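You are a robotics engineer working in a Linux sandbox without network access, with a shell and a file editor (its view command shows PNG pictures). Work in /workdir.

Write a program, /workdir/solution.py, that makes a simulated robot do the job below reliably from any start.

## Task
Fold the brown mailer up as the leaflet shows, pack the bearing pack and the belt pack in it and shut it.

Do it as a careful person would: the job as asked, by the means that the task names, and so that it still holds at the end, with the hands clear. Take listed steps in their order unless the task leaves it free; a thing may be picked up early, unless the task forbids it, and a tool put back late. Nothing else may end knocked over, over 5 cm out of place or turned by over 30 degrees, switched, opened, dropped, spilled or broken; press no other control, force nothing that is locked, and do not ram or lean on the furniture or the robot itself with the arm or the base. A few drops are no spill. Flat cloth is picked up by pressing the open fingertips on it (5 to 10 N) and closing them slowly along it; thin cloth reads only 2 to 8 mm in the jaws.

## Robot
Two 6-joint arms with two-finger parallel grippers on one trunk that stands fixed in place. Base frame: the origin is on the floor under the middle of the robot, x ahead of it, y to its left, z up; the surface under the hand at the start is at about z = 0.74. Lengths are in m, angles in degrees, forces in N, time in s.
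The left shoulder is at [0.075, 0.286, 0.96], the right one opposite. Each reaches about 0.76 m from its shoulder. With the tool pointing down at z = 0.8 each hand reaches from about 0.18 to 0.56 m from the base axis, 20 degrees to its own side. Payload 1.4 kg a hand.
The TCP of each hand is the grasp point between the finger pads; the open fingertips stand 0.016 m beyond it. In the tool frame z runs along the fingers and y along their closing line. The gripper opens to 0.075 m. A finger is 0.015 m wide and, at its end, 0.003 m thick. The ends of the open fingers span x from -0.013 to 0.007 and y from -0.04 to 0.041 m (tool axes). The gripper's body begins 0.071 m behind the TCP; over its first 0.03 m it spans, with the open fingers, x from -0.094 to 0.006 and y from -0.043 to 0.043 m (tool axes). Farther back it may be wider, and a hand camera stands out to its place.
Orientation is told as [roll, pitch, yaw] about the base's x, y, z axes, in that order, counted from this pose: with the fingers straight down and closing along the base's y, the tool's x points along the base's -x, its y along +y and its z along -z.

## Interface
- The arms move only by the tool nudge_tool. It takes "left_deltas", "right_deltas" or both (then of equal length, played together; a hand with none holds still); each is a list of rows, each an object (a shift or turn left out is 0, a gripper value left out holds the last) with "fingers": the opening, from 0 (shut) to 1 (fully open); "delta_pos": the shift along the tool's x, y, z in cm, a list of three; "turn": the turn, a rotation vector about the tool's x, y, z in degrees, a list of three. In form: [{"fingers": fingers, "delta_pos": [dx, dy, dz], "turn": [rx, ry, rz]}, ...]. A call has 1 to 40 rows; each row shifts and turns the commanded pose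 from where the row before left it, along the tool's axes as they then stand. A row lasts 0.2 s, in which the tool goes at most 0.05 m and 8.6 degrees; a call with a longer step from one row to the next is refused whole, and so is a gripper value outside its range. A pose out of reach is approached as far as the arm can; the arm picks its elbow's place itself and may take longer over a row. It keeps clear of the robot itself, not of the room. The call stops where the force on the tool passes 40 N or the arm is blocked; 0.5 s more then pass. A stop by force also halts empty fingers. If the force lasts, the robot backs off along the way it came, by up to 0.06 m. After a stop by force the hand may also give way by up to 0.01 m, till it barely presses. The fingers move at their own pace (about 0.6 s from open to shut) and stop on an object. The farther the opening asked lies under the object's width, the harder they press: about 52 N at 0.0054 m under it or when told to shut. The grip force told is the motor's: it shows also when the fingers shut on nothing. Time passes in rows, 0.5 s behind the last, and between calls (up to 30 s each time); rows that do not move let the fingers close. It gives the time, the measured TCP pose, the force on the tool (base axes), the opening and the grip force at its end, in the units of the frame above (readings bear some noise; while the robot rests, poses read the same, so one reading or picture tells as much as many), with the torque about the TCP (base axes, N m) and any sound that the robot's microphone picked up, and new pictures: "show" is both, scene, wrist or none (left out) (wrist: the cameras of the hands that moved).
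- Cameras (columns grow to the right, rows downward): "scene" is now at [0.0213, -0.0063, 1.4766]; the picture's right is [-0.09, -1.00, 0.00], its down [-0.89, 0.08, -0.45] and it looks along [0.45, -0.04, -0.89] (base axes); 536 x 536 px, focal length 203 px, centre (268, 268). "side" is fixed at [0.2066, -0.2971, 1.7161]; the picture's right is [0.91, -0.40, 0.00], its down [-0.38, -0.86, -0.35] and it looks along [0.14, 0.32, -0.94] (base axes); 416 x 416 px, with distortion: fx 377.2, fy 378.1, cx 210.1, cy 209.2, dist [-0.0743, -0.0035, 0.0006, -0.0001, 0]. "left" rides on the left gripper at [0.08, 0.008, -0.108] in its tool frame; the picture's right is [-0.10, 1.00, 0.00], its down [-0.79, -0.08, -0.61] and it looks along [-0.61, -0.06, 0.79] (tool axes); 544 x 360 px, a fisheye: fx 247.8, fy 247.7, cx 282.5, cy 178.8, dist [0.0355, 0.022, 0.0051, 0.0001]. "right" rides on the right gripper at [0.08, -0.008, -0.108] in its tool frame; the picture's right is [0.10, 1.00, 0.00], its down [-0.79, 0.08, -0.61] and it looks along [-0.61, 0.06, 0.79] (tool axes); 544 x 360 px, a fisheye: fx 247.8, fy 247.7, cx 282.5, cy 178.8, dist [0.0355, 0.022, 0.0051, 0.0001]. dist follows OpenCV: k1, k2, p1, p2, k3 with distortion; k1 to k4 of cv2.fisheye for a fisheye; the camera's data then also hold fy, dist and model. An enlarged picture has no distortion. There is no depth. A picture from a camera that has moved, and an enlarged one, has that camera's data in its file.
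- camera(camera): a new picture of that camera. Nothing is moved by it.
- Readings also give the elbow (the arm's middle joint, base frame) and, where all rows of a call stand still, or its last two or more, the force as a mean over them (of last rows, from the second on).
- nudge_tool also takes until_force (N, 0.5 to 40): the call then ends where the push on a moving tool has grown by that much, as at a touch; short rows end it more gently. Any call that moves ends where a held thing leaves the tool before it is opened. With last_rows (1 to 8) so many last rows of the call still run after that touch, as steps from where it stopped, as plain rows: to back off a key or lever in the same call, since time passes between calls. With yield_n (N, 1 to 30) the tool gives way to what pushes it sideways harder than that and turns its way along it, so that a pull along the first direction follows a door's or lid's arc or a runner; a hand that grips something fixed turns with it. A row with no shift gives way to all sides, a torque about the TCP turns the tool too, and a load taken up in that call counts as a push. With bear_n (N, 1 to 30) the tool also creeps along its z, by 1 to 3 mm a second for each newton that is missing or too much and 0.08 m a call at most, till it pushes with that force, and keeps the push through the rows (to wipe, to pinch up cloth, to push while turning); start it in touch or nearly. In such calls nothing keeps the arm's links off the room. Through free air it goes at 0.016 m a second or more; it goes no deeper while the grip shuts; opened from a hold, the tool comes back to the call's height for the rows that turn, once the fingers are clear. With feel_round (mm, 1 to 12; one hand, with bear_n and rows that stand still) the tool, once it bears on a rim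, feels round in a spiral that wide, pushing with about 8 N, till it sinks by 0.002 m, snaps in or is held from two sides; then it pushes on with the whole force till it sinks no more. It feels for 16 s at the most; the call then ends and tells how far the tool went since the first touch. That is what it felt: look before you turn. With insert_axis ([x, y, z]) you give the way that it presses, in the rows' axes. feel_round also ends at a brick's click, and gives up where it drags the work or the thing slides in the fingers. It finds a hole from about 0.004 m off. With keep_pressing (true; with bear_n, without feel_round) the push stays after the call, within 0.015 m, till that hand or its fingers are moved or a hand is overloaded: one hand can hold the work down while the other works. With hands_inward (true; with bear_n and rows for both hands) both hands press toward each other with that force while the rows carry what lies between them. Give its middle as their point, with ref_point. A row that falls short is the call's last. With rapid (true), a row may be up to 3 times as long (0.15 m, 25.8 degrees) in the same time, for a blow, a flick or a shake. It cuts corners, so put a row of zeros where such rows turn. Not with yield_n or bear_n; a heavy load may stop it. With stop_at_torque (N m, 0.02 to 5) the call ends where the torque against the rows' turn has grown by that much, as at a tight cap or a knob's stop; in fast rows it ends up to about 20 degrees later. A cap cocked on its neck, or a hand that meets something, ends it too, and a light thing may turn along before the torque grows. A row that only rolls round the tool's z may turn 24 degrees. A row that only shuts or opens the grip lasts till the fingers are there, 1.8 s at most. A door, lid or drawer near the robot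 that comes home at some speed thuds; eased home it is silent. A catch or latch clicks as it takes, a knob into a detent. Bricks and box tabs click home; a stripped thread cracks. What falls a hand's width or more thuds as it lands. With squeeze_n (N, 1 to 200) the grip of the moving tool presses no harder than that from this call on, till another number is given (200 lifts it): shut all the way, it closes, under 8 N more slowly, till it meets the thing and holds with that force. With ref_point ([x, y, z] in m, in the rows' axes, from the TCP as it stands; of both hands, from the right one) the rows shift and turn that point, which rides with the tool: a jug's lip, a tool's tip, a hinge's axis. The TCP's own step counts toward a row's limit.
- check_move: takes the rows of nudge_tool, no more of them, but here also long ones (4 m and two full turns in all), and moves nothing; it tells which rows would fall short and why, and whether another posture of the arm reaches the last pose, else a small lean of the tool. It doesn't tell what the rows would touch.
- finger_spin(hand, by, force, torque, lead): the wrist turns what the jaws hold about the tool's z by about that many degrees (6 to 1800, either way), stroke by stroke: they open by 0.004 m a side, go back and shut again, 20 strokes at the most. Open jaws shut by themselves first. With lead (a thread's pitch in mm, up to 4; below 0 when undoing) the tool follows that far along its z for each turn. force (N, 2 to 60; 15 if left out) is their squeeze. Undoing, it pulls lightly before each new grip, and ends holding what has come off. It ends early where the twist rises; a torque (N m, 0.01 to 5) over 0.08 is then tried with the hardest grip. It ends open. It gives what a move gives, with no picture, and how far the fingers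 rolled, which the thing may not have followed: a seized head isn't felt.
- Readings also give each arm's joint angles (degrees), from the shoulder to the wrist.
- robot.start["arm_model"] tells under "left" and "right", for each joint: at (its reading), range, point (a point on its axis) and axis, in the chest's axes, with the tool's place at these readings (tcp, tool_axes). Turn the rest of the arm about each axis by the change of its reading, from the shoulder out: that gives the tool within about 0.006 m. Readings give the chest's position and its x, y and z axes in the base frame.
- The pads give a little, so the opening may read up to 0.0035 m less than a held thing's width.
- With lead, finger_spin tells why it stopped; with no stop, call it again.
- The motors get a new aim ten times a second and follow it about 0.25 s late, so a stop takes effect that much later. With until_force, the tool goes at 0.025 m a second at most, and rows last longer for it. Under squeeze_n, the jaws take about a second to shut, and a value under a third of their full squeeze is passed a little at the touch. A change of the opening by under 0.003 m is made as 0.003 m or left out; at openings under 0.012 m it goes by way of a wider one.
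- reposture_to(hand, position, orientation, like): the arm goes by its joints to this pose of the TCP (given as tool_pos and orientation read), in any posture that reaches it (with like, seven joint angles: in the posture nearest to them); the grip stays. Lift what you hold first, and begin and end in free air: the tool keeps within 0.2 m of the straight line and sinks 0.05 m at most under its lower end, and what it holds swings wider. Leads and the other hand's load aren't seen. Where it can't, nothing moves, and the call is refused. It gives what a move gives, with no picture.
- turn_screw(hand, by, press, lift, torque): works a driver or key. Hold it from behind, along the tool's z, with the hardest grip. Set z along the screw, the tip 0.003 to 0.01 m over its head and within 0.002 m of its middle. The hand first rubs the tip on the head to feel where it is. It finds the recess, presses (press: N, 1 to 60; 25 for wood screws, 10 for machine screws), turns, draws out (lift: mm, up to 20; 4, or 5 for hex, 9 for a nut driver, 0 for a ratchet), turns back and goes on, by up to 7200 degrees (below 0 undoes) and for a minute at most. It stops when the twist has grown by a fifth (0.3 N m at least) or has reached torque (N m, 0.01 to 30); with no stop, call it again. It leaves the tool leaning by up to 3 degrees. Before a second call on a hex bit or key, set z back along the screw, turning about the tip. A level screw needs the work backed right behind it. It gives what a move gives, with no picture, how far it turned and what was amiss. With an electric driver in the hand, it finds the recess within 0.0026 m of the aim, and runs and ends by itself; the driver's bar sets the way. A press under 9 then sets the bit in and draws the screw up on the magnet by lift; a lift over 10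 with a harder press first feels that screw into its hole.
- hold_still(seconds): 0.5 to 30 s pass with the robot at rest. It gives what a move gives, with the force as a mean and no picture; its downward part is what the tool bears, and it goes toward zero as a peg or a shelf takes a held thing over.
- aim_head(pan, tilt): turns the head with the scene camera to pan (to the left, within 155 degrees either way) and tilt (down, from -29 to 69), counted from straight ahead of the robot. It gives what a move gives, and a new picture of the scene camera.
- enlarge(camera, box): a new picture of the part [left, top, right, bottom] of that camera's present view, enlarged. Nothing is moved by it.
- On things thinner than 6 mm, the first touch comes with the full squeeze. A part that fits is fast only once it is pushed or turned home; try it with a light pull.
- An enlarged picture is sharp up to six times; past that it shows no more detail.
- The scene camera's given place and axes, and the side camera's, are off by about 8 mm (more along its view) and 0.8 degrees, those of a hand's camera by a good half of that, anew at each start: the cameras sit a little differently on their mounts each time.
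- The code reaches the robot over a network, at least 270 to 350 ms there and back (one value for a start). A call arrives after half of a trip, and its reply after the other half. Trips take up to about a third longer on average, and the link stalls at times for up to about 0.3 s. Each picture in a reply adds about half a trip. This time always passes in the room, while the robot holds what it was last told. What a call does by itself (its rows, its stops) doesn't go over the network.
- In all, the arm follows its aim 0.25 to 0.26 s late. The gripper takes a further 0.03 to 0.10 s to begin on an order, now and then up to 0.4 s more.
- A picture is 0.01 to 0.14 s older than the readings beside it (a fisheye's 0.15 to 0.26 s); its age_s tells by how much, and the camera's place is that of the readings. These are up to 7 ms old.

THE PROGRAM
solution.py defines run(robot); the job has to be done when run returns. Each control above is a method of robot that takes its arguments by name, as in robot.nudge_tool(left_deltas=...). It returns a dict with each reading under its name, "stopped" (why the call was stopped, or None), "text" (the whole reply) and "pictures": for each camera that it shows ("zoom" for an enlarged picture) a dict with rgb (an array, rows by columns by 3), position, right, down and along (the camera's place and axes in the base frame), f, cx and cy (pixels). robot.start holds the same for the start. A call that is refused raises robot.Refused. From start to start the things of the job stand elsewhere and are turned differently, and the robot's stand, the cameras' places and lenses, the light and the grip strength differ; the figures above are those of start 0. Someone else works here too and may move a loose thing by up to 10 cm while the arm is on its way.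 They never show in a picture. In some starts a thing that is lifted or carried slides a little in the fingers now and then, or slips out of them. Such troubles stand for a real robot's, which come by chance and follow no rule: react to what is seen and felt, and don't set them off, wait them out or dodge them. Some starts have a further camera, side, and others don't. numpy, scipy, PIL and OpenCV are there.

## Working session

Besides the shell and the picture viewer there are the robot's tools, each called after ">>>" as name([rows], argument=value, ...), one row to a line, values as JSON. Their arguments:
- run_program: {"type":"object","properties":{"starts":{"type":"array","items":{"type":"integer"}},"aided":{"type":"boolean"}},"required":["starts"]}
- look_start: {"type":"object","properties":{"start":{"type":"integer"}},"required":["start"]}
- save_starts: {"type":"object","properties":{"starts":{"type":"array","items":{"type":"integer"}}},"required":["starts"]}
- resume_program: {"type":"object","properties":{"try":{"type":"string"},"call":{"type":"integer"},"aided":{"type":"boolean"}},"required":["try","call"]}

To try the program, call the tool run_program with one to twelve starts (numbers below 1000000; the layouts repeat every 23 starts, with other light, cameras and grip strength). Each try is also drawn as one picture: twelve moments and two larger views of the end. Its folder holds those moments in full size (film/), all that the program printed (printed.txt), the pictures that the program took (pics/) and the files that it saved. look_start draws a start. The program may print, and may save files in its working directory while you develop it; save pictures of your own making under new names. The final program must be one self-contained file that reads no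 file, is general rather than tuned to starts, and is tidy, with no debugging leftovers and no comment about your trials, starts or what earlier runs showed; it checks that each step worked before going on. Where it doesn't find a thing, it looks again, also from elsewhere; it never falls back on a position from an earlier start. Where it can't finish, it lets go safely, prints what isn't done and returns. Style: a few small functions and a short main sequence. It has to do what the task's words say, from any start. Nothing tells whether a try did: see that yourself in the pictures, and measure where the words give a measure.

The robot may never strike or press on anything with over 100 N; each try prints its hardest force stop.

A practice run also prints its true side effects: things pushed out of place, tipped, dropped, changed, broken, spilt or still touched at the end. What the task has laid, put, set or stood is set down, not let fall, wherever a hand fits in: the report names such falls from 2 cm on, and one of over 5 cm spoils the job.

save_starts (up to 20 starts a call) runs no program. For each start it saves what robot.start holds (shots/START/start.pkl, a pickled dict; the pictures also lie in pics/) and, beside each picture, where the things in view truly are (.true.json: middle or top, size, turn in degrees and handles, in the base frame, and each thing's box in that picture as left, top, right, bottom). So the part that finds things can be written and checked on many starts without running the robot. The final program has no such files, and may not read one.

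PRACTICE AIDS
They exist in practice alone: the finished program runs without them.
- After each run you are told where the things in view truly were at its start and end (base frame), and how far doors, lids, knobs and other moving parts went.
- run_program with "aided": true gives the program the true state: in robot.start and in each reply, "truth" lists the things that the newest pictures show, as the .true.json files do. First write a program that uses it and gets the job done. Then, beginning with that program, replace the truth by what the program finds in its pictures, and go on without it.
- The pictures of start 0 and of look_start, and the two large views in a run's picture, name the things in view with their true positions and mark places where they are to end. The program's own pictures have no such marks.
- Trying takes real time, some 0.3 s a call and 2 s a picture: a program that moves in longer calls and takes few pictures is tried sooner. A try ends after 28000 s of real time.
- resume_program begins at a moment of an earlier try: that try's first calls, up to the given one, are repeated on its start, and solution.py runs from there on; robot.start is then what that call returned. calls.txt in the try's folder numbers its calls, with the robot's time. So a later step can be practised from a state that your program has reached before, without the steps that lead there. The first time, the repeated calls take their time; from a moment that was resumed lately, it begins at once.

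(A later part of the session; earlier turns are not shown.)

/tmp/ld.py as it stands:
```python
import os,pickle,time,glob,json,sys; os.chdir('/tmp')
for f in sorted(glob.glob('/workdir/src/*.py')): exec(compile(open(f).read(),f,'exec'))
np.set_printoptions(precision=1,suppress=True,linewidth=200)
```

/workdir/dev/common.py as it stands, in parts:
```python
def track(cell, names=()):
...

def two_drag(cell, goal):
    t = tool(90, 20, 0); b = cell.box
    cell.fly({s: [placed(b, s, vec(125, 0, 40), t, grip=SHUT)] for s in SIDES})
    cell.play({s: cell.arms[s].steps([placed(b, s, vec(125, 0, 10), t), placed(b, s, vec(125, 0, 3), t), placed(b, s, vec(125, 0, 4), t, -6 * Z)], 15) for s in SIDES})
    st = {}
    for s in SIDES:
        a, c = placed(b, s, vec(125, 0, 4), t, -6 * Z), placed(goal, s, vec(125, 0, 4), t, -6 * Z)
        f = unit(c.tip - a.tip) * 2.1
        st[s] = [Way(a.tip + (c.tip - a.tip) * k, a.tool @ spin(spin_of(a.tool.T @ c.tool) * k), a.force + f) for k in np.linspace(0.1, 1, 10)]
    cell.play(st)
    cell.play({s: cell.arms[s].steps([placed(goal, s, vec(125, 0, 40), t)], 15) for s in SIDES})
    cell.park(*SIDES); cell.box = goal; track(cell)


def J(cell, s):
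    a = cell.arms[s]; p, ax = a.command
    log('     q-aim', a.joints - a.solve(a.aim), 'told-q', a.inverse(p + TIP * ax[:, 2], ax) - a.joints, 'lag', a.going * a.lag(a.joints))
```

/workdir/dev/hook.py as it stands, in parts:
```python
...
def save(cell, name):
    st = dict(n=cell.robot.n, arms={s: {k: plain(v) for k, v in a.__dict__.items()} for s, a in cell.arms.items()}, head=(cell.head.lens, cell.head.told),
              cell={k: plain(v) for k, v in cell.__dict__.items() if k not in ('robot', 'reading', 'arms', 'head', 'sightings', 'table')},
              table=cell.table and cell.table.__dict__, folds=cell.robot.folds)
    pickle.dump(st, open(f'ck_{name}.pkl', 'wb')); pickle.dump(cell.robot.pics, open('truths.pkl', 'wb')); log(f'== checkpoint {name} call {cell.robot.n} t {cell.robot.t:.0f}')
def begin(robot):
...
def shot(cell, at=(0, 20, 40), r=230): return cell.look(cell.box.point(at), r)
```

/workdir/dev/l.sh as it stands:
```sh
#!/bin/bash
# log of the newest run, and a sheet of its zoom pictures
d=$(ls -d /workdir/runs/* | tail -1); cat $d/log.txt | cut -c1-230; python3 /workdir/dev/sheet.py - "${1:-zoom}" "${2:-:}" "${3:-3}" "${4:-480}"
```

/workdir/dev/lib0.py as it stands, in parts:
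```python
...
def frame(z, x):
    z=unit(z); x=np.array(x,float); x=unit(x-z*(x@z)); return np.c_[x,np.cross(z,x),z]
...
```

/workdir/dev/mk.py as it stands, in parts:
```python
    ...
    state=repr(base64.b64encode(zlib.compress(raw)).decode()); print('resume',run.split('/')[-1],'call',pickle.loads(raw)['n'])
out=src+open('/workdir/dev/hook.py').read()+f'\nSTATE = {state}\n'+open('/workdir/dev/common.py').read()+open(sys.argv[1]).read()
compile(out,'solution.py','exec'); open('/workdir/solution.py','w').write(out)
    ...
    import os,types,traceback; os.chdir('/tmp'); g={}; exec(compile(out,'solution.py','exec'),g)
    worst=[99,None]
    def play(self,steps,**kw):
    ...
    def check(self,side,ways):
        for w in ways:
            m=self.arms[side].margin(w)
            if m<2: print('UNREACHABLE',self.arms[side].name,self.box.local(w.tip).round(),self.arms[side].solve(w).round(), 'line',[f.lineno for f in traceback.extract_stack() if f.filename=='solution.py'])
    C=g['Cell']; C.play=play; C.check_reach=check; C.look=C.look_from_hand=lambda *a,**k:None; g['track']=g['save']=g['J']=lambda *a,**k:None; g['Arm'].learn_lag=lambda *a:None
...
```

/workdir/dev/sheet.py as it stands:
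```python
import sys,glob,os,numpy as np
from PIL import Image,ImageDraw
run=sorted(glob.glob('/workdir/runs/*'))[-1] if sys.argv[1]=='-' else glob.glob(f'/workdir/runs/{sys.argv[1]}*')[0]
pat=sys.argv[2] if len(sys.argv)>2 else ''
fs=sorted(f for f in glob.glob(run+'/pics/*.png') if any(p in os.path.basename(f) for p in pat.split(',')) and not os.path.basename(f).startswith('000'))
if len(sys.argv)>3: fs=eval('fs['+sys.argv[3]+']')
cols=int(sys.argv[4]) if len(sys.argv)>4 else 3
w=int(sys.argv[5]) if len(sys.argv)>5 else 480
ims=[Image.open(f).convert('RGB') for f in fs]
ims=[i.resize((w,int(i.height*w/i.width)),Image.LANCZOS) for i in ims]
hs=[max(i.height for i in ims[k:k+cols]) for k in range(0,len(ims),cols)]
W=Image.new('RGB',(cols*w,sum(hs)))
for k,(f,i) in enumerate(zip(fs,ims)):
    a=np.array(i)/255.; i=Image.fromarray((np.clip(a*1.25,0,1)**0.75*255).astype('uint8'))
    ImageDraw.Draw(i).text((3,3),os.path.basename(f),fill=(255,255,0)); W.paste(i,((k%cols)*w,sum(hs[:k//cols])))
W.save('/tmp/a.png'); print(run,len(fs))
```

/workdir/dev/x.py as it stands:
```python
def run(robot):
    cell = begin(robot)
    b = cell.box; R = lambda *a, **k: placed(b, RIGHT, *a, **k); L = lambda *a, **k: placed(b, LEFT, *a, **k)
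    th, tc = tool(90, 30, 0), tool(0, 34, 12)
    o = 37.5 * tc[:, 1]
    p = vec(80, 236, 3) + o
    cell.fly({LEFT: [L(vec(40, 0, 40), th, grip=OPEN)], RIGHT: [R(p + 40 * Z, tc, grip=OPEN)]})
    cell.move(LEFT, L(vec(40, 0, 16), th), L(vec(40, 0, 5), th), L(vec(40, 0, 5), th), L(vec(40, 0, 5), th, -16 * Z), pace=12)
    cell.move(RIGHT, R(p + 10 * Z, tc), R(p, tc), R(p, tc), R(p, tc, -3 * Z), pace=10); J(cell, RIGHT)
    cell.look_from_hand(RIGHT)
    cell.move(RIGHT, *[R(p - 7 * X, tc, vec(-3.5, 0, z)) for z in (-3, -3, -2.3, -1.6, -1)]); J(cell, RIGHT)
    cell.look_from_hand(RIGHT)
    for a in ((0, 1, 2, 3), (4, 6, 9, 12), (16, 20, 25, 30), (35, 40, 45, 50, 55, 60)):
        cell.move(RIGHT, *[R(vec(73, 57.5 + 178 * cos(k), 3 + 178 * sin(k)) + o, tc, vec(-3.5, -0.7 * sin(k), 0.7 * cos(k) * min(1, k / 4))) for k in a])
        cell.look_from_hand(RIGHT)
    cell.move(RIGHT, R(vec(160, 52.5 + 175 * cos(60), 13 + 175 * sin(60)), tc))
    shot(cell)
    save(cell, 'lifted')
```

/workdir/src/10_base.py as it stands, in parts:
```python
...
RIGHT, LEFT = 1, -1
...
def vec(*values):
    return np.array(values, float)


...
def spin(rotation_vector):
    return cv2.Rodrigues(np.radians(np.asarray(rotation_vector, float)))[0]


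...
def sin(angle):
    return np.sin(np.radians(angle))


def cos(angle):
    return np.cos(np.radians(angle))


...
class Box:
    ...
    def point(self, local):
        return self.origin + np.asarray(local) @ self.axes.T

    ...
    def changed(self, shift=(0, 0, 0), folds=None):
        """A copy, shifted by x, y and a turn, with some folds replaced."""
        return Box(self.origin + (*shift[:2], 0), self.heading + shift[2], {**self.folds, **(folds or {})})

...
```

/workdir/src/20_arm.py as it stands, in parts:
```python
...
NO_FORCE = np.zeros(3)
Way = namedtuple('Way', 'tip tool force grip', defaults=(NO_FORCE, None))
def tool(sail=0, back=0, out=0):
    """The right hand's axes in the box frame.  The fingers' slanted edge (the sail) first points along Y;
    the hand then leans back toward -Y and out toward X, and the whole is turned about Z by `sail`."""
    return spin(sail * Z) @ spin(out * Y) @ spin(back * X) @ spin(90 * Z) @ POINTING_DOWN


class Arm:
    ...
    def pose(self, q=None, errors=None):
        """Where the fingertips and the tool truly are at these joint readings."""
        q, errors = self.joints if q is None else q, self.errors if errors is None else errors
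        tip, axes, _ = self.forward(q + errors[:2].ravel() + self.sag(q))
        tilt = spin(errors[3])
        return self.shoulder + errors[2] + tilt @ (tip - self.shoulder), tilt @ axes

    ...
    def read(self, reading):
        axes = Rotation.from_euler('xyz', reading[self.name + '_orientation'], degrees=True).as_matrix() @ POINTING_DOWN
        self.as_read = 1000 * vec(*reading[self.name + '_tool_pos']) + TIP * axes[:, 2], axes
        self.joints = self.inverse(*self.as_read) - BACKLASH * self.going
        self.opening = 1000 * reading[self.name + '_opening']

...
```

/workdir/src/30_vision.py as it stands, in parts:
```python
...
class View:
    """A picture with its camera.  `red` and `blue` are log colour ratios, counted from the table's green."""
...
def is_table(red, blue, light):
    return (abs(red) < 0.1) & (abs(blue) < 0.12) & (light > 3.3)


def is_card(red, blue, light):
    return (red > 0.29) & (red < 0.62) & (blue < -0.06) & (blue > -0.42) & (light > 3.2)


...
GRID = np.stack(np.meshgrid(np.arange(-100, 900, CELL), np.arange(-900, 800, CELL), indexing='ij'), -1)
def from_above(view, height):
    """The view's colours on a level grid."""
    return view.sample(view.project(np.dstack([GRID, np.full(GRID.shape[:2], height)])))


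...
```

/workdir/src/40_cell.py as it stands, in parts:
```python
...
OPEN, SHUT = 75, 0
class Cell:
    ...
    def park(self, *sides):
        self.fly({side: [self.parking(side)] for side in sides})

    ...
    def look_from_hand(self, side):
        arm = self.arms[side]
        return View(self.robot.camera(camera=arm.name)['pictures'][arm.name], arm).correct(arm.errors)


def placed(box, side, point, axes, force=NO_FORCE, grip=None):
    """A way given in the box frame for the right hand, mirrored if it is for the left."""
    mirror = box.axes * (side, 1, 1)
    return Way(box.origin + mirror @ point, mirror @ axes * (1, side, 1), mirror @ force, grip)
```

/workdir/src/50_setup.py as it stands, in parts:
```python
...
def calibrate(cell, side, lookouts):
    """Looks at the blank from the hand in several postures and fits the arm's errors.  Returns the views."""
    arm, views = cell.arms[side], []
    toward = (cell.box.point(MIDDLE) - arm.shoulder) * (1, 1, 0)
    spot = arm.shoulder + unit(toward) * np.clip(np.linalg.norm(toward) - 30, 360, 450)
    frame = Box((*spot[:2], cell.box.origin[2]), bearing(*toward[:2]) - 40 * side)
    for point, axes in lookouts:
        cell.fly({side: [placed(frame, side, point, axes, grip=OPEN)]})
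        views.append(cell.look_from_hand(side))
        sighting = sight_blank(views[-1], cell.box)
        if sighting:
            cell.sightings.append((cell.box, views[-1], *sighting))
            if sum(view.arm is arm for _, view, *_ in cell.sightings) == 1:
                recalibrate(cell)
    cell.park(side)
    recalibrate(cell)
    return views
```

>>> resume_program(try="018_start21", call=33, aided=true)

```text
start 21: the program crashed; ended at 64 s after 0 calls; force stops 0; side effects: none; picture: runs/024_start21/film.png
truly, at the start (base frame, m): brown mailer middle [0.459, 0.015, 0.741], turned -99.0 degrees; bearing pack middle [0.484, 0.314, 0.748], turned -34.0 degrees; brown mailer inside top [0.463, 0.014, 0.743], turned -99.0 degrees; belt pack middle [0.551, -0.329, 0.748], turned 99.0 degrees; brown mailer left front ear middle [0.398, 0.134, 0.741], turned to -0.0 degrees (shut 90.0, open 0.0); brown mailer front wall middle [0.379, 0.028, 0.741], turned to 0.0 degrees (shut 90.0, open 0.0); brown mailer right front ear middle [0.363, -0.079, 0.741], turned to -0.0 degrees (shut 90.0, open 0.0); brown mailer left outer wall middle [0.478, 0.131, 0.741], turned to -0.0 degrees (shut 90.0, open 0.0); brown mailer left wall top middle [0.484, 0.163, 0.741], turned to 0.0 degrees (shut 90.0, open 0.0); brown mailer left inner wall middle [0.489, 0.194, 0.741], turned to 0.0 degrees (shut 90.0, open 0.0); brown mailer right wall top middle [0.435, -0.133, 0.741], turned to 0.0 degrees (shut 90.0, open 0.0); brown mailer right inner wall middle [0.43, -0.165, 0.741], turned to 0.0 degrees (shut 90.0, open 0.0); brown mailer right outer wall middle [0.44, -0.101, 0.741], turned to -0.0 degrees (shut 90.0, open 0.0); brown mailer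 left back ear middle [0.556, 0.108, 0.741], turned to 0.0 degrees (shut 90.0, open 0.0); brown mailer right back ear middle [0.521, -0.105, 0.741], turned to 0.0 degrees (shut 90.0, open 0.0); brown mailer back wall middle [0.54, 0.002, 0.741], turned to -0.0 degrees (shut 90.0, open 0.0)
truly, at the end (base frame, m): brown mailer middle [0.425, 0.004, 0.742], turned -94.0 degrees; bearing pack middle [0.484, 0.314, 0.748], turned -34.0 degrees; brown mailer inside top [0.429, 0.004, 0.743], turned -94.0 degrees; belt pack middle [0.551, -0.329, 0.748], turned 99.0 degrees; brown mailer left front ear middle [0.352, 0.117, 0.742], turned to 0.0 degrees (shut 90.0, open 0.0); brown mailer right inner wall middle [0.413, -0.177, 0.742], turned to -0.0 degrees (shut 90.0, open 0.0); brown mailer right front ear middle [0.338, -0.099, 0.742], turned to 0.0 degrees (shut 90.0, open 0.0); brown mailer left inner wall middle [0.437, 0.185, 0.742], turned to -0.0 degrees (shut 90.0, open 0.0); brown mailer right wall top middle [0.415, -0.146, 0.742], turned to 0.8 degrees (shut 90.0, open 0.0); brown mailer left wall top middle [0.435, 0.153, 0.742], turned to 0.7 degrees (shut 90.0, open 0.0); brown mailer left outer wall middle [0.432, 0.121, 0.742], turned to -0.0 degrees (shut 90.0, open 0.0); brown mailer right outer wall middle [0.417, -0.113, 0.742], turned to -0.0 degrees (shut 90.0, open 0.0); silicone sock middle [0.423, 0.498, 0.75], turned -90.0 degrees; brown mailer front wall middle [0.344, 0.009, 0.742], turned to 0.1 degrees (shut 90.0, open 0.0); brown mailer right back ear middle [0.498, -0.109, 0.742], turned to 0.0 degrees (shut 90.0, open 0.0); brown mailer left back ear middle [0.512, 0.106, 0.742], turned to 0.0 degrees (shut 90.0, open 0.0)
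truly, parts that move: brown mailer left front ear turns from 90 (shut) to 0 (open) degrees: -0 at the start, -0 to -0 on the way, 0 at the end; brown mailer front wall turns from 90 (shut) to 0 (open) degrees: 0 at the start, 0 to 0.1 on the way, 0.1 at the end; brown mailer right front ear turns from 90 (shut) to 0 (open) degrees: -0 at the start, -0 to -0 on the way, 0 at the end; brown mailer left outer wall turns from 90 (shut) to 0 (open) degrees: -0 at the start, -0 to -0 on the way, -0 at the end; brown mailer left wall top turns from 90 (shut) to 0 (open) degrees: 0 at the start, 0 to 0.7 on the way, 0.7 at the end; brown mailer left inner wall turns from 90 (shut) to 0 (open) degrees: 0 at the start, 0 to 0 on the way, -0 at the end; brown mailer right wall top turns from 90 (shut) to 0 (open) degrees: 0 at the start, 0 to 0.8 on the way, 0.8 at the end; brown mailer right inner wall turns from 90 (shut) to 0 (open) degrees: 0 at the start, 0 to 0 on the way, -0 at the end
Traceback (most recent call last):
  File "solution.py", line 705, in run
    cell.fly({LEFT: [L(vec(40, 0, 40), th, grip=OPEN)], RIGHT: [R(p + 40 * Z, tc, grip=OPEN)]})
    ~~~~~~~~^^^^^^^^^^^^^^^^^^^^^^^^^^^^^^^^^^^^^^^^^^^^^^^^^^^^^^^^^^^^^^^^^^^^^^^^^^^^^^^^^^^
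  File "solution.py", line 510, in fly
    self.check_reach(side, ways)
    ~~~~~~~~~~~~~~~~^^^^^^^^^^^^
  File "solution.py", line 499, in check_reach
    raise Failed(f'the {self.arms[side].name} hand cannot reach its work')
<run_path>.Failed: the right hand cannot reach its work
```

```bash
cd /workdir; dev/l.sh right,zoom -7:-1
```

```text
Traceback (most recent call last):
AttributeError: '_idat' object has no attribute 'fileno'

During handling of the above exception, another exception occurred:

Traceback (most recent call last):
  File "/workdir/dev/sheet.py", line 16, in <module>
    W.save('/tmp/a.png'); print(run,len(fs))
    ~~~~~~^^^^^^^^^^^^^^
ValueError: cannot write empty image
```

View /tmp/a.png

```bash
cd /workdir; sed -i 's/tool(0, 34, 12)/tool(0, 41, 12)/; s/vec(80, 236, 3)/vec(80, 234, 4)/' dev/x.py; sed -i "s/if m<2: print('UNREACH/if m<2 and not said.append(1) and len(said)<5: print('UNREACH/; s/worst=\[99,None\]/worst=[99,None]; said=[]/" dev/mk.py; python3 dev/mk.py dev/x.py 018 placed
```

```text
resume 018_start21 call 33
dry run: worst margin [np.float64(12.613040856770223), ('right', array([ 36., 235.,  17.]))]
```

>>> resume_program(try="018_start21", call=33, aided=true)

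```text
start 21: the program ran to its end; ended at 89 s after 16 calls; force stops 0; side effects: spares box is still touched; picture: runs/025_start21/film.png
truly, at the start (base frame, m): brown mailer middle [0.459, 0.015, 0.741], turned -99.0 degrees; bearing pack middle [0.484, 0.314, 0.748], turned -34.0 degrees; brown mailer inside top [0.463, 0.014, 0.743], turned -99.0 degrees; belt pack middle [0.551, -0.329, 0.748], turned 99.0 degrees; brown mailer left front ear middle [0.398, 0.134, 0.741], turned to -0.0 degrees (shut 90.0, open 0.0); brown mailer front wall middle [0.379, 0.028, 0.741], turned to 0.0 degrees (shut 90.0, open 0.0); brown mailer right front ear middle [0.363, -0.079, 0.741], turned to -0.0 degrees (shut 90.0, open 0.0); brown mailer left outer wall middle [0.478, 0.131, 0.741], turned to -0.0 degrees (shut 90.0, open 0.0); brown mailer left wall top middle [0.484, 0.163, 0.741], turned to 0.0 degrees (shut 90.0, open 0.0); brown mailer left inner wall middle [0.489, 0.194, 0.741], turned to 0.0 degrees (shut 90.0, open 0.0); brown mailer right wall top middle [0.435, -0.133, 0.741], turned to 0.0 degrees (shut 90.0, open 0.0); brown mailer right inner wall middle [0.43, -0.165, 0.741], turned to 0.0 degrees (shut 90.0, open 0.0); brown mailer right outer wall middle [0.44, -0.101, 0.741], turned to -0.0 degrees (shut 90.0, open 0.0); brown mailer left back ear middle [0.556, 0.108, 0.741], turned to 0.0 degrees (shut 90.0, open 0.0); brown mailer right back ear middle [0.521, -0.105, 0.741], turned to 0.0 degrees (shut 90.0, open 0.0); brown mailer back wall middle [0.54, 0.002, 0.741], turned to -0.0 degrees (shut 90.0, open 0.0)
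truly, at the end (base frame, m): brown mailer middle [0.426, 0.003, 0.741], turned -94.0 degrees; bearing pack middle [0.484, 0.314, 0.748], turned -34.0 degrees; brown mailer inside top [0.43, 0.003, 0.743], turned -94.0 degrees; belt pack middle [0.551, -0.329, 0.748], turned 99.0 degrees; brown mailer left outer wall middle [0.433, 0.121, 0.742], turned to 0.1 degrees (shut 90.0, open 0.0); brown mailer front wall middle [0.345, 0.008, 0.742], turned to 0.1 degrees (shut 90.0, open 0.0); brown mailer left front ear middle [0.353, 0.116, 0.742], turned to 0.0 degrees (shut 90.0, open 0.0); brown mailer back wall middle [0.507, -0.002, 0.743], turned to 3.7 degrees (shut 90.0, open 0.0); brown mailer left wall top middle [0.435, 0.153, 0.742], turned to 0.7 degrees (shut 90.0, open 0.0); brown mailer left back ear middle [0.512, 0.106, 0.743], turned to 0.0 degrees (shut 90.0, open 0.0); brown mailer left inner wall middle [0.437, 0.185, 0.742], turned to -0.0 degrees (shut 90.0, open 0.0); brown mailer right outer wall middle [0.419, -0.114, 0.742], turned to 0.0 degrees (shut 90.0, open 0.0); brown mailer left lid wing middle [0.593, 0.091, 0.748], turned to 0.0 degrees (shut 90.0, open 0.0); brown mailer lid middle [0.587, -0.006, 0.748], turned to -1.0 degrees (shut 90.0, open 0.0); brown mailer right front ear middle [0.339, -0.099, 0.742], turned to 0.0 degrees (shut 90.0, open 0.0); brown mailer right back ear middle [0.499, -0.109, 0.743], turned to 0.0 degrees (shut 90.0, open 0.0)
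truly, parts that move: brown mailer left front ear turns from 90 (shut) to 0 (open) degrees: -0 at the start, -0 to -0 on the way, 0 at the end; brown mailer front wall turns from 90 (shut) to 0 (open) degrees: 0 at the start, 0 to 0.1 on the way, 0.1 at the end; brown mailer right front ear turns from 90 (shut) to 0 (open) degrees: -0 at the start, -0 to -0 on the way, 0 at the end; brown mailer left outer wall turns from 90 (shut) to 0 (open) degrees: -0 at the start, -0 to 0.1 on the way, 0.1 at the end; brown mailer left wall top turns from 90 (shut) to 0 (open) degrees: 0 at the start, 0 to 0.7 on the way, 0.7 at the end; brown mailer left inner wall turns from 90 (shut) to 0 (open) degrees: 0 at the start, 0 to 0 on the way, -0 at the end; brown mailer right wall top turns from 90 (shut) to 0 (open) degrees: 0 at the start, 0 to 0.8 on the way, 0.8 at the end; brown mailer right inner wall turns from 90 (shut) to 0 (open) degrees: 0 at the start, 0 to 0 on the way, -0 at the end
```

```bash
cd /workdir; dev/l.sh right,zoom -7:-1
```

```text
34 68s l aim [-40.  -0.  40.] err [-1.9 -3.2 -2.1] F [-3. -6.  1.] o 74.9
34 68s r aim [ 43. 234.  52.] err [ 1.5 -4.2 -6.5] F [  6. -11.   1.] o 74.9
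35 70s l aim [-40.  -0.   5.] err [-4.8 -9.2 -4. ] F [ 0.  1. 24.] o 74.5
36 73s r aim [ 43. 234.  12.] err [ 1.6 -4.3 -1.5] F [ 5. -9. 10.] o 74.9
     q-aim [ 0.1 -0.4  0.6  0.8  0.1 -0.1] told-q [0.2 4.1 1.9 1.5 0.5 0.7] lag [ 0.3  2.1  1.3 -1.   0.8  0.8]
  [37] TRUE [0.425, 0.003, 0.741] -4.0 tilt 0 
38 75s r aim [ 36. 234.  12.] err [-1.8 -5.3 -0.3] F [ 9. -8.  5.] o 74.9
     q-aim [ 0.5 -0.  -0.5  1.7  0.7  0.1] told-q [ 1.9  2.4 -0.9 -2.  -3.7  1.7] lag [ 0.3  2.1 -1.3  1.   0.8  0.8]
  [39] TRUE [0.425, 0.003, 0.741] -4.0 tilt 0 
40 78s r aim [ 36. 235.  20.] err [-2.  -5.2 -4.5] F [ 4. -2. -5.] o 74.9
  [41] TRUE [0.426, 0.003, 0.741] -4.0 tilt 0 
42 80s r aim [ 36. 232.  48.] err [-2.7 -3.4 -4. ] F [-4. 15. -3.] o 74.9
  [43] TRUE [0.426, 0.003, 0.741] -4.0 tilt 0 lid=5 back=7
44 83s r aim [ 36. 212. 100.] err [-3.  -1.7 -5.3] F [-2. 15. -2.] o 74.9
  [45] TRUE [0.426, 0.003, 0.741] -4.0 tilt 0 lid=11 back=20
46 86s r aim [ 36. 147. 165.] err [-35.7  -9.7  10.2] F [-6.  9.  1.] o 74.9
  [47] TRUE [0.426, 0.003, 0.741] -3.0 tilt 0 back=4
48 88s r aim [160. 140. 165.] err [ 2.2 -2.2 -3.9] F [-3.  9. -0.] o 74.9
  [49] TRUE [0.426, 0.003, 0.741] -4.0 tilt 0 back=4
== checkpoint lifted call 49 t 88
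/workdir/runs/025_start21 6
```

View /tmp/a.png

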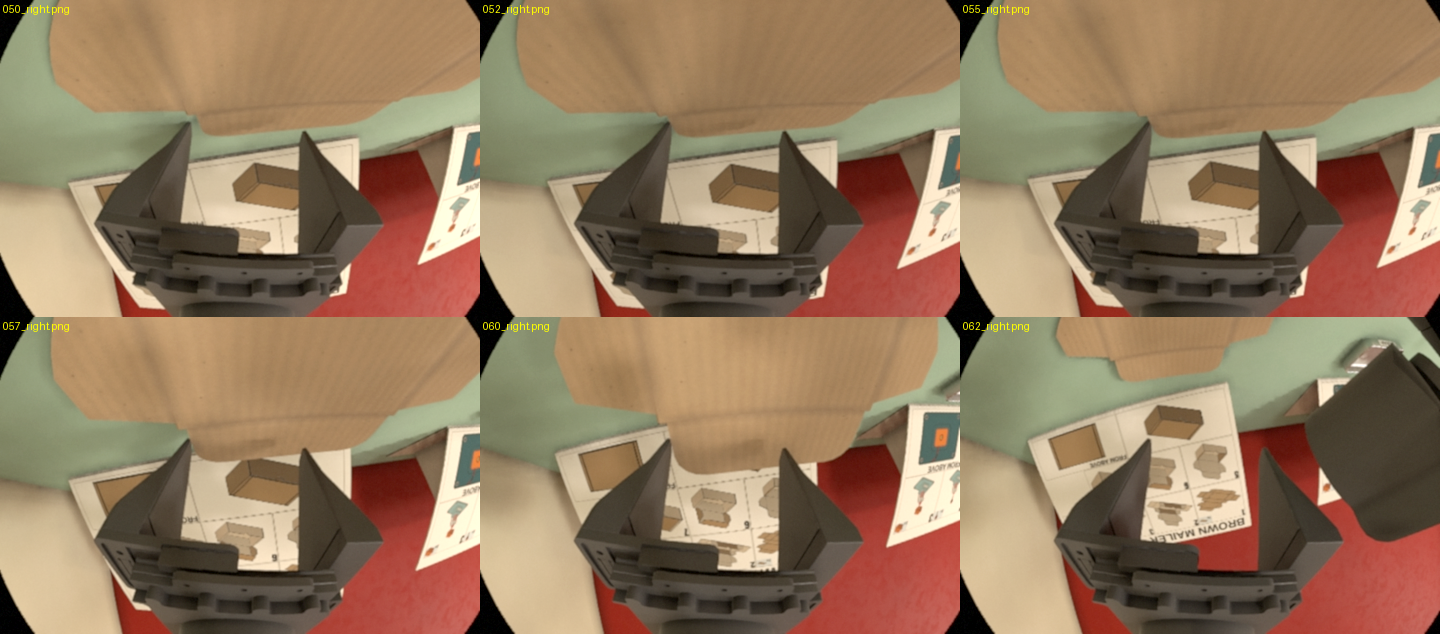

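```bash
cd /workdir
python3 - <<'EOF'
s=open('src/40_cell.py').read()
a=s.index("def placed(")
s=s[:a]+'''def placed(frame, side, way):
    """A way given in a box's frame for the right hand, in the base frame; mirrored if it is for the left."""
    mirror = frame.axes * (side, 1, 1)
    return Way(frame.origin + mirror @ way.tip, mirror @ way.tool * (1, side, 1), mirror @ way.force, way.grip)


class Hand:
    """A hand at work.  Its ways are written as for the right hand, in the mailer's frame or another."""

    def __init__(self, cell, side, frame=None):
        self.cell, self.side, self.arm, self.frame = cell, side, cell.arms[side], frame

    def placed(self, ways):
        return [placed(self.frame or self.cell.box, self.side, way) for way in ways]

    def fly(self, *ways):
        self.cell.fly({self.side: self.placed(ways)})

    def move(self, *ways, pace=25):
        self.cell.move(self.side, *self.placed(ways), pace=pace)

    def miss(self):
        """How far the fingertips are from where they were sent."""
        return (self.arm.pose()[0] - self.arm.aim.tip) @ (self.frame or self.cell.box).axes * (self.side, 1, 1)

    def press(self, point, axes, force, grip):
        """Comes down on a point and presses on it."""
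        self.fly(Way(point + 40 * Z, axes, grip=grip))
        self.move(Way(point + 10 * Z, axes), Way(point, axes), Way(point, axes), Way(point, axes, -force * Z), pace=12)

    def back_off(self, distance=70):
        aim = self.arm.aim
        self.cell.move(self.side, Way(aim.tip, aim.tool), Way(aim.tip - distance * aim.tool[:, 2], aim.tool))

    def leave(self, distance=70):
        self.back_off(distance)
        self.cell.park(self.side)


'''
open('src/40_cell.py','w').write(s)
s=open('src/50_setup.py').read()
s=s.replace("cell.fly({side: [placed(frame, side, point, axes, grip=OPEN)]})","Hand(cell, side, frame).fly(Way(vec(*point), axes, grip=OPEN))")
open('src/50_setup.py','w').write(s)
s=open('dev/common.py').read()
a=s.index('def two_drag'); b=s.index('def J(')
open('dev/common.py','w').write(s[:a]+s[b:])
EOF
cat > src/60_fold.py <<'EOF'
# ---------------------------------------------------------------- folding

HOLD = 15


def swung(hinge, outward, radius, angle, offset=0):
    """A point of a panel that lay along `outward` from its hinge and has risen by the angle, `offset` off its inner face."""
    return hinge + radius * (cos(angle) * outward + sin(angle) * Z) + offset * (cos(angle) * Z - sin(angle) * outward)


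def with_pad(point, axes, outward, force=NO_FORCE):
    """The way that puts the pad of the open hand's outer finger at a point."""
    return Way(point - OPEN / 2 * axes[:, 1] * np.sign(axes[:, 1] @ outward), axes, force, OPEN)


def catch_edge(hand, edge, outward, axes, force):
    """Sets a finger on the table beside the card's edge and presses its pad against that edge."""
    beside = edge + 8 * outward
    hand.press(with_pad(beside, axes, outward).tip, axes, 3, OPEN)
    hand.move(*[with_pad(edge, axes, outward, -force * outward - down * Z) for down in (3, 3, 2.3, 1.6, 1)])


def lift_back_wall(cell):
    hand, holder, hinge = Hand(cell, RIGHT), Hand(cell, LEFT), vec(73, 57, 4)
    holder.press(vec(40, 0, 5), tool(90, 30), HOLD, OPEN)
    catch_edge(hand, hinge + 178 * Y, X, tool(0, 41, 12), 4)
    hand.move(*[with_pad(swung(hinge - under * X, Y, 178, angle), tool(0, back, out), X, -push * X + lift * Z)
                for angle, back, out, under, push, lift in (
                    (1, 41, 12, 0, 4, 0), (3, 41, 14, 0, 4, 0.5), (6, 41, 18, 0, 4, 0.7), (10, 40, 25, 0, 4, 0.7), (14, 36, 35, 0, 3.5, 0.7),
                    (16, 32, 48, 6, 2, 0.7), (18, 30, 55, 18, 0.6, 0.7))])
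    cell.look_from_hand(RIGHT)
    hand.move(*[with_pad(swung(hinge - 18 * X, Y, 178, angle), spin((angle - 18) / 2 * X) @ tool(0, 30, 55), X) for angle in range(26, 75, 8)])
    cell.look_from_hand(RIGHT)
    hand.move(with_pad(swung(hinge - 18 * X, Y, 178, 45), spin(14 * X) @ tool(0, 30, 55), X),
              with_pad(swung(hinge - 18 * X, Y, 178, 22), tool(0, 30, 55), X))
    hand.leave()
    holder.leave()


def raise_back_wall(cell, start, over):
    hand, holder, hinge = Hand(cell, RIGHT), Hand(cell, LEFT), vec(55, 52.5, 1.5)
    holder.press(vec(165, 0, 5), tool(90, 40), HOLD, 50)

    def behind(angle, out=0):
        radius, gap = np.interp(angle, (125, 150), (172, 125)), np.interp(angle, (30, 110), (20, 7))
        return Way(swung(hinge + out * X, Y, radius, angle, -gap), tool(0, np.interp(angle, (20, 70, 130), (30, 15, 5)), 45), grip=SHUT)

    hand.fly(behind(start, 110))
    hand.move(*[behind(angle) for angle in np.linspace(start, over, 18)])
    shot(cell)
    hand.move(*[behind(angle) for angle in np.linspace(over, 70, 9)], behind(70, 110))
    cell.park(RIGHT)
    holder.leave()


EOF
cat > dev/x.py <<'EOF'
def run(robot):
    cell = begin(robot)
    lift_back_wall(cell)
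    cell.box = cell.box.changed(folds={'back': 33}); track(cell, ['back'])
    save(cell, 'lifted')
    raise_back_wall(cell, cell.box.folds['back'] - 6, 158)
    cell.box = cell.box.changed(folds={'back': 85}); track(cell, ['back'])
    save(cell, 'back')
EOF
python3 dev/mk.py dev/x.py 018 placed
```

```text
resume 018_start21 call 33
dry run: worst margin [np.float64(12.762605223120456), ('right', array([ 36., 235.,  15.]))]
```

>>> resume_program(try="018_start21", call=33, aided=true)

```text
start 21: the program crashed; ended at 121 s after 22 calls; force stops 1, the hardest at 40 N; side effects: none; picture: runs/026_start21/film.png
truly, at the start (base frame, m): brown mailer middle [0.459, 0.015, 0.741], turned -99.0 degrees; bearing pack middle [0.484, 0.314, 0.748], turned -34.0 degrees; brown mailer inside top [0.463, 0.014, 0.743], turned -99.0 degrees; belt pack middle [0.551, -0.329, 0.748], turned 99.0 degrees; brown mailer left front ear middle [0.398, 0.134, 0.741], turned to -0.0 degrees (shut 90.0, open 0.0); brown mailer front wall middle [0.379, 0.028, 0.741], turned to 0.0 degrees (shut 90.0, open 0.0); brown mailer right front ear middle [0.363, -0.079, 0.741], turned to -0.0 degrees (shut 90.0, open 0.0); brown mailer left outer wall middle [0.478, 0.131, 0.741], turned to -0.0 degrees (shut 90.0, open 0.0); brown mailer left wall top middle [0.484, 0.163, 0.741], turned to 0.0 degrees (shut 90.0, open 0.0); brown mailer left inner wall middle [0.489, 0.194, 0.741], turned to 0.0 degrees (shut 90.0, open 0.0); brown mailer right wall top middle [0.435, -0.133, 0.741], turned to 0.0 degrees (shut 90.0, open 0.0); brown mailer right inner wall middle [0.43, -0.165, 0.741], turned to 0.0 degrees (shut 90.0, open 0.0); brown mailer right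 outer wall middle [0.44, -0.101, 0.741], turned to -0.0 degrees (shut 90.0, open 0.0); brown mailer left back ear middle [0.556, 0.108, 0.741], turned to 0.0 degrees (shut 90.0, open 0.0); brown mailer right back ear middle [0.521, -0.105, 0.741], turned to 0.0 degrees (shut 90.0, open 0.0); brown mailer back wall middle [0.54, 0.002, 0.741], turned to -0.0 degrees (shut 90.0, open 0.0)
truly, at the end (base frame, m): brown mailer middle [0.426, 0.003, 0.742], turned -94.0 degrees; bearing pack middle [0.484, 0.314, 0.748], turned -34.0 degrees; brown mailer inside top [0.43, 0.003, 0.743], turned -94.0 degrees; belt pack middle [0.551, -0.329, 0.748], turned 99.0 degrees; brown mailer right inner wall middle [0.414, -0.178, 0.742], turned to -0.0 degrees (shut 90.0, open 0.0); brown mailer left front ear middle [0.352, 0.116, 0.742], turned to 0.0 degrees (shut 90.0, open 0.0); brown mailer right front ear middle [0.339, -0.099, 0.742], turned to 0.0 degrees (shut 90.0, open 0.0); brown mailer left inner wall middle [0.437, 0.185, 0.742], turned to 0.4 degrees (shut 90.0, open 0.0); brown mailer right wall top middle [0.416, -0.146, 0.742], turned to 0.8 degrees (shut 90.0, open 0.0); brown mailer left wall top middle [0.435, 0.153, 0.742], turned to -0.4 degrees (shut 90.0, open 0.0); brown mailer right outer wall middle [0.418, -0.114, 0.742], turned to 0.0 degrees (shut 90.0, open 0.0); brown mailer left outer wall middle [0.433, 0.121, 0.742], turned to 0.0 degrees (shut 90.0, open 0.0); silicone sock middle [0.423, 0.498, 0.75], turned -90.0 degrees; brown mailer front wall middle [0.345, 0.008, 0.742], turned to 0.1 degrees (shut 90.0, open 0.0); brown mailer right back ear middle [0.499, -0.109, 0.742], turned to 0.0 degrees (shut 90.0, open 0.0); brown mailer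 left back ear middle [0.512, 0.106, 0.742], turned to 0.0 degrees (shut 90.0, open 0.0)
truly, parts that move: brown mailer left front ear turns from 90 (shut) to 0 (open) degrees: -0 at the start, -0 to -0 on the way, 0 at the end; brown mailer front wall turns from 90 (shut) to 0 (open) degrees: 0 at the start, 0 to 0.1 on the way, 0.1 at the end; brown mailer right front ear turns from 90 (shut) to 0 (open) degrees: -0 at the start, -0 to -0 on the way, 0 at the end; brown mailer left outer wall turns from 90 (shut) to 0 (open) degrees: -0 at the start, -0 to -0 on the way, 0 at the end; brown mailer left wall top turns from 90 (shut) to 0 (open) degrees: 0 at the start, -0.4 to 0.7 on the way, -0.4 at the end; brown mailer left inner wall turns from 90 (shut) to 0 (open) degrees: 0 at the start, 0 to 0.5 on the way, 0.4 at the end; brown mailer right wall top turns from 90 (shut) to 0 (open) degrees: 0 at the start, 0 to 0.8 on the way, 0.8 at the end; brown mailer right inner wall turns from 90 (shut) to 0 (open) degrees: 0 at the start, 0 to 0 on the way, -0 at the end
Traceback (most recent call last):
  File "solution.py", line 778, in run
    raise_back_wall(cell, cell.box.folds['back'] - 6, 158)
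    ~~~~~~~~~~~~~~~^^^^^^^^^^^^^^^^^^^^^^^^^^^^^^^^^^^^^^^
  File "solution.py", line 688, in raise_back_wall
    hand.fly(behind(start, 110))
    ~~~~~~~~^^^^^^^^^^^^^^^^^^^^
  File "solution.py", line 570, in fly
    self.cell.fly({self.side: self.placed(ways)})
    ~~~~~~~~~~~~~^^^^^^^^^^^^^^^^^^^^^^^^^^^^^^^^
  File "solution.py", line 516, in fly
    self.play(steps, settle=2)
    ~~~~~~~~~^^^^^^^^^^^^^^^^^
  File "solution.py", line 725, in play
    _play(self, steps, **kw)
    ~~~~~^^^^^^^^^^^^^^^^^^^
  File "solution.py", line 495, in play
    raise Failed(f'a move was cut short: {reply["stopped"] or "out of reach"}')
<run_path>.Failed: a move was cut short: stopped in row 16 (right hand): the force on the tool passed its limit at 40 N (the readings are from after the stop); the commanded pose is now the measured one
```

```bash
cd /workdir; dev/l.sh right,zoom -5:
```

```text
34 68s l aim [-40.  -0.  45.] err [-1.3 -3.8 -1.8] F [-3. -6.  1.] o 74.9
35 71s l aim [-40.  -0.   5.] err [-3.8 -9.  -3.6] F [ 1.  0. 24.] o 74.5
36 74s r aim [ 44. 235.  52.] err [-2.  -0.2 -6.2] F [  7. -11.   2.] o 74.9
37 77s r aim [ 44. 235.  12.] err [-0.8 -1.4 -0.8] F [ 3. -9.  9.] o 74.9
38 79s r aim [ 36. 235.  12.] err [-2.6 -3.4  0.2] F [ 10. -10.   4.] o 74.9
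39 82s r aim [ 33. 226.  90.] err [-6.8 -1.3  8.7] F [-0. -1.  2.] o 74.9
  [40] TRUE [0.425, 0.004, 0.741] -3.0 tilt 0 
41 87s r aim [ 33.  92. 202.] err [ 0.2  2.1 -1.5] F [-2.  7. -2.] o 74.9
  [42] TRUE [0.425, 0.004, 0.741] -3.0 tilt 0 
43 90s r aim [ 33. 222. 101.] err [ 0.1 -0.7 -6.1] F [  3. -13.   3.] o 74.9
44 92s r aim [ 83. 187. 136.] err [-1.5  2.6  3.6] F [-1.  8. -1.] o 74.9
45 95s r aim [ 318. -182.  190.] err [ 1.5 -2.1  2.6] F [-3.  3.  2.] o 74.9
46 98s l aim [-75.   0.  66.] err [3.4 0.8 1.1] F [ 1.  0. -3.] o 74.9
47 102s l aim [-281. -211.  190.] err [2.  0.2 0.8] F [2. 4. 1.] o 74.9
  [48] TRUE [0.426, 0.004, 0.742] -3.0 tilt 0 
  seen [423.2   8.5 739.9] -2.5 {'back': 0} 292 0.30
== checkpoint lifted call 48 t 102
49 106s l aim [-165.    0.   45.] err [-1.9 -1.  -2.9] F [ 0. -6.  1.] o 49.7
50 109s l aim [-165.    0.    5.] err [-1.7 -5.3 -3.2] F [-1.  0. 23.] o 49.7
  !! 51 stopped in row 16 (right hand): the force on the tool passed its limit at 40 N (the readings are from after the stop); the commanded pose is now the measured one []
/workdir/runs/026_start21 4
```

View /tmp/a.png

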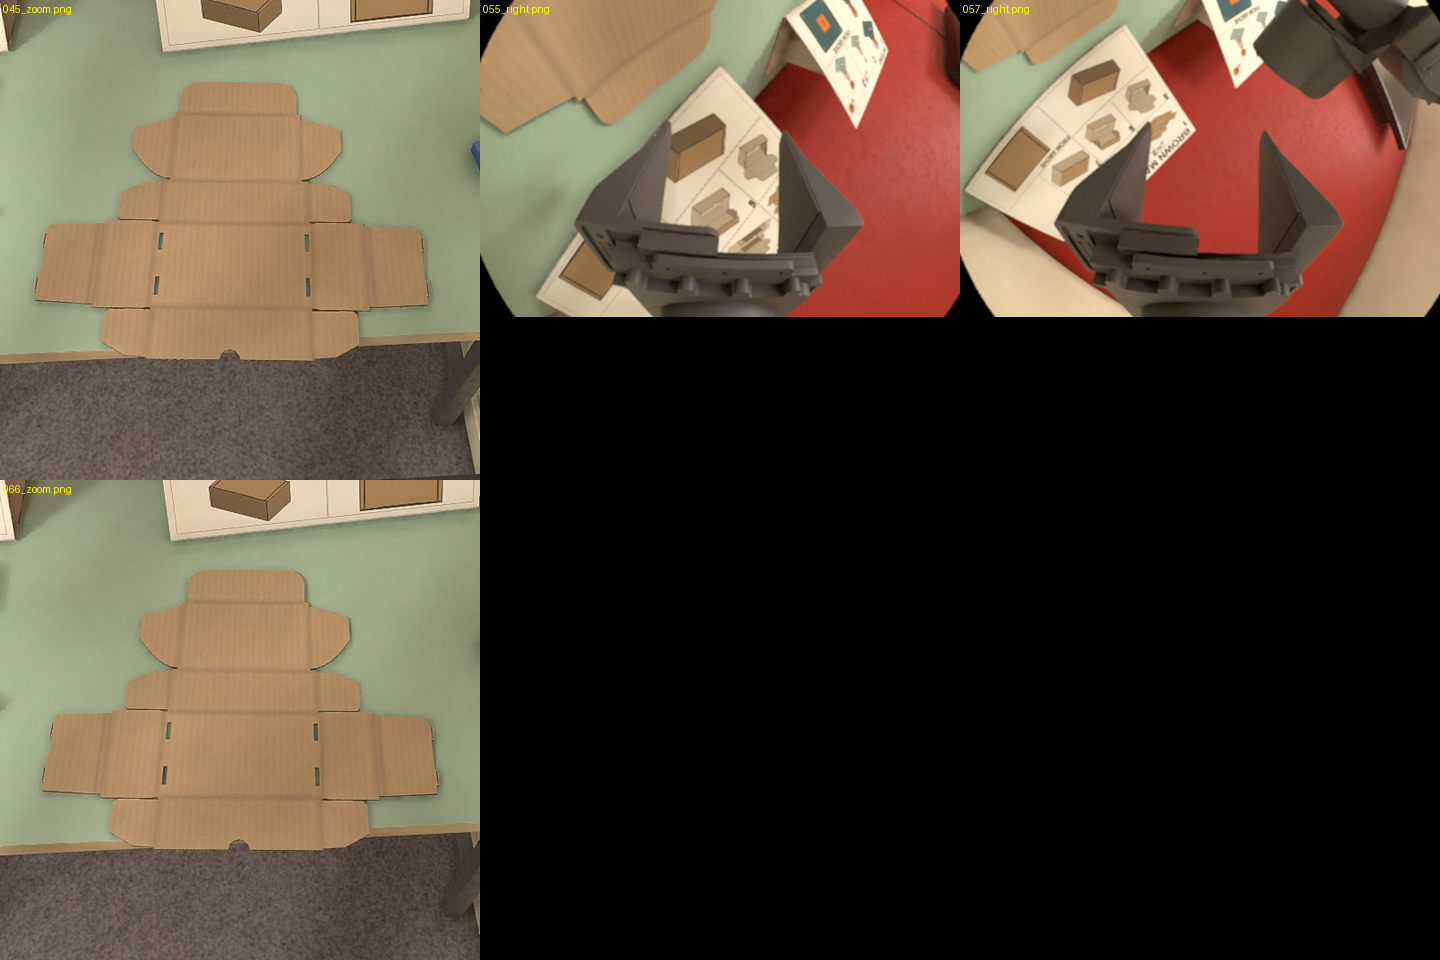

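```bash
cd /workdir
cat > /tmp/t3.py <<'EOF'
exec(open('/tmp/ld.py').read())
from PIL import Image
ims=[]
for st in (21,7,13):
    V=pickle.load(open(f'/workdir/runs/017_start{st}/views.pkl','rb'))
    tab=np.zeros(GRID.shape[:2]); card=tab.copy()
    for lens,eye,axes,r,b,l in V:
        v=View.__new__(View); v.lens,v.eye,v.axes=lens,eye,axes; v.red,v.blue,v.light=(x.astype('float32') for x in (r,b,l))
        c=from_above(v,740); tab+=is_table(*c); card+=is_card(*c)
    im=np.dstack([np.clip(card*60,0,255),np.clip(tab*60+(tab>0)*60,0,255),0*tab]).astype('uint8')[::-1,::-1].copy()
    for y in range(-800,800,200): im[:,im.shape[1]-1-(y+900)//3,2]=200
    for x in range(0,900,200): im[im.shape[0]-1-(x+100)//3,:,2]=200
    ims.append(im)
Image.fromarray(np.hstack(ims)).save('/tmp/a.png')
EOF
python3 /tmp/t3.py
```

```text
(no output)
```

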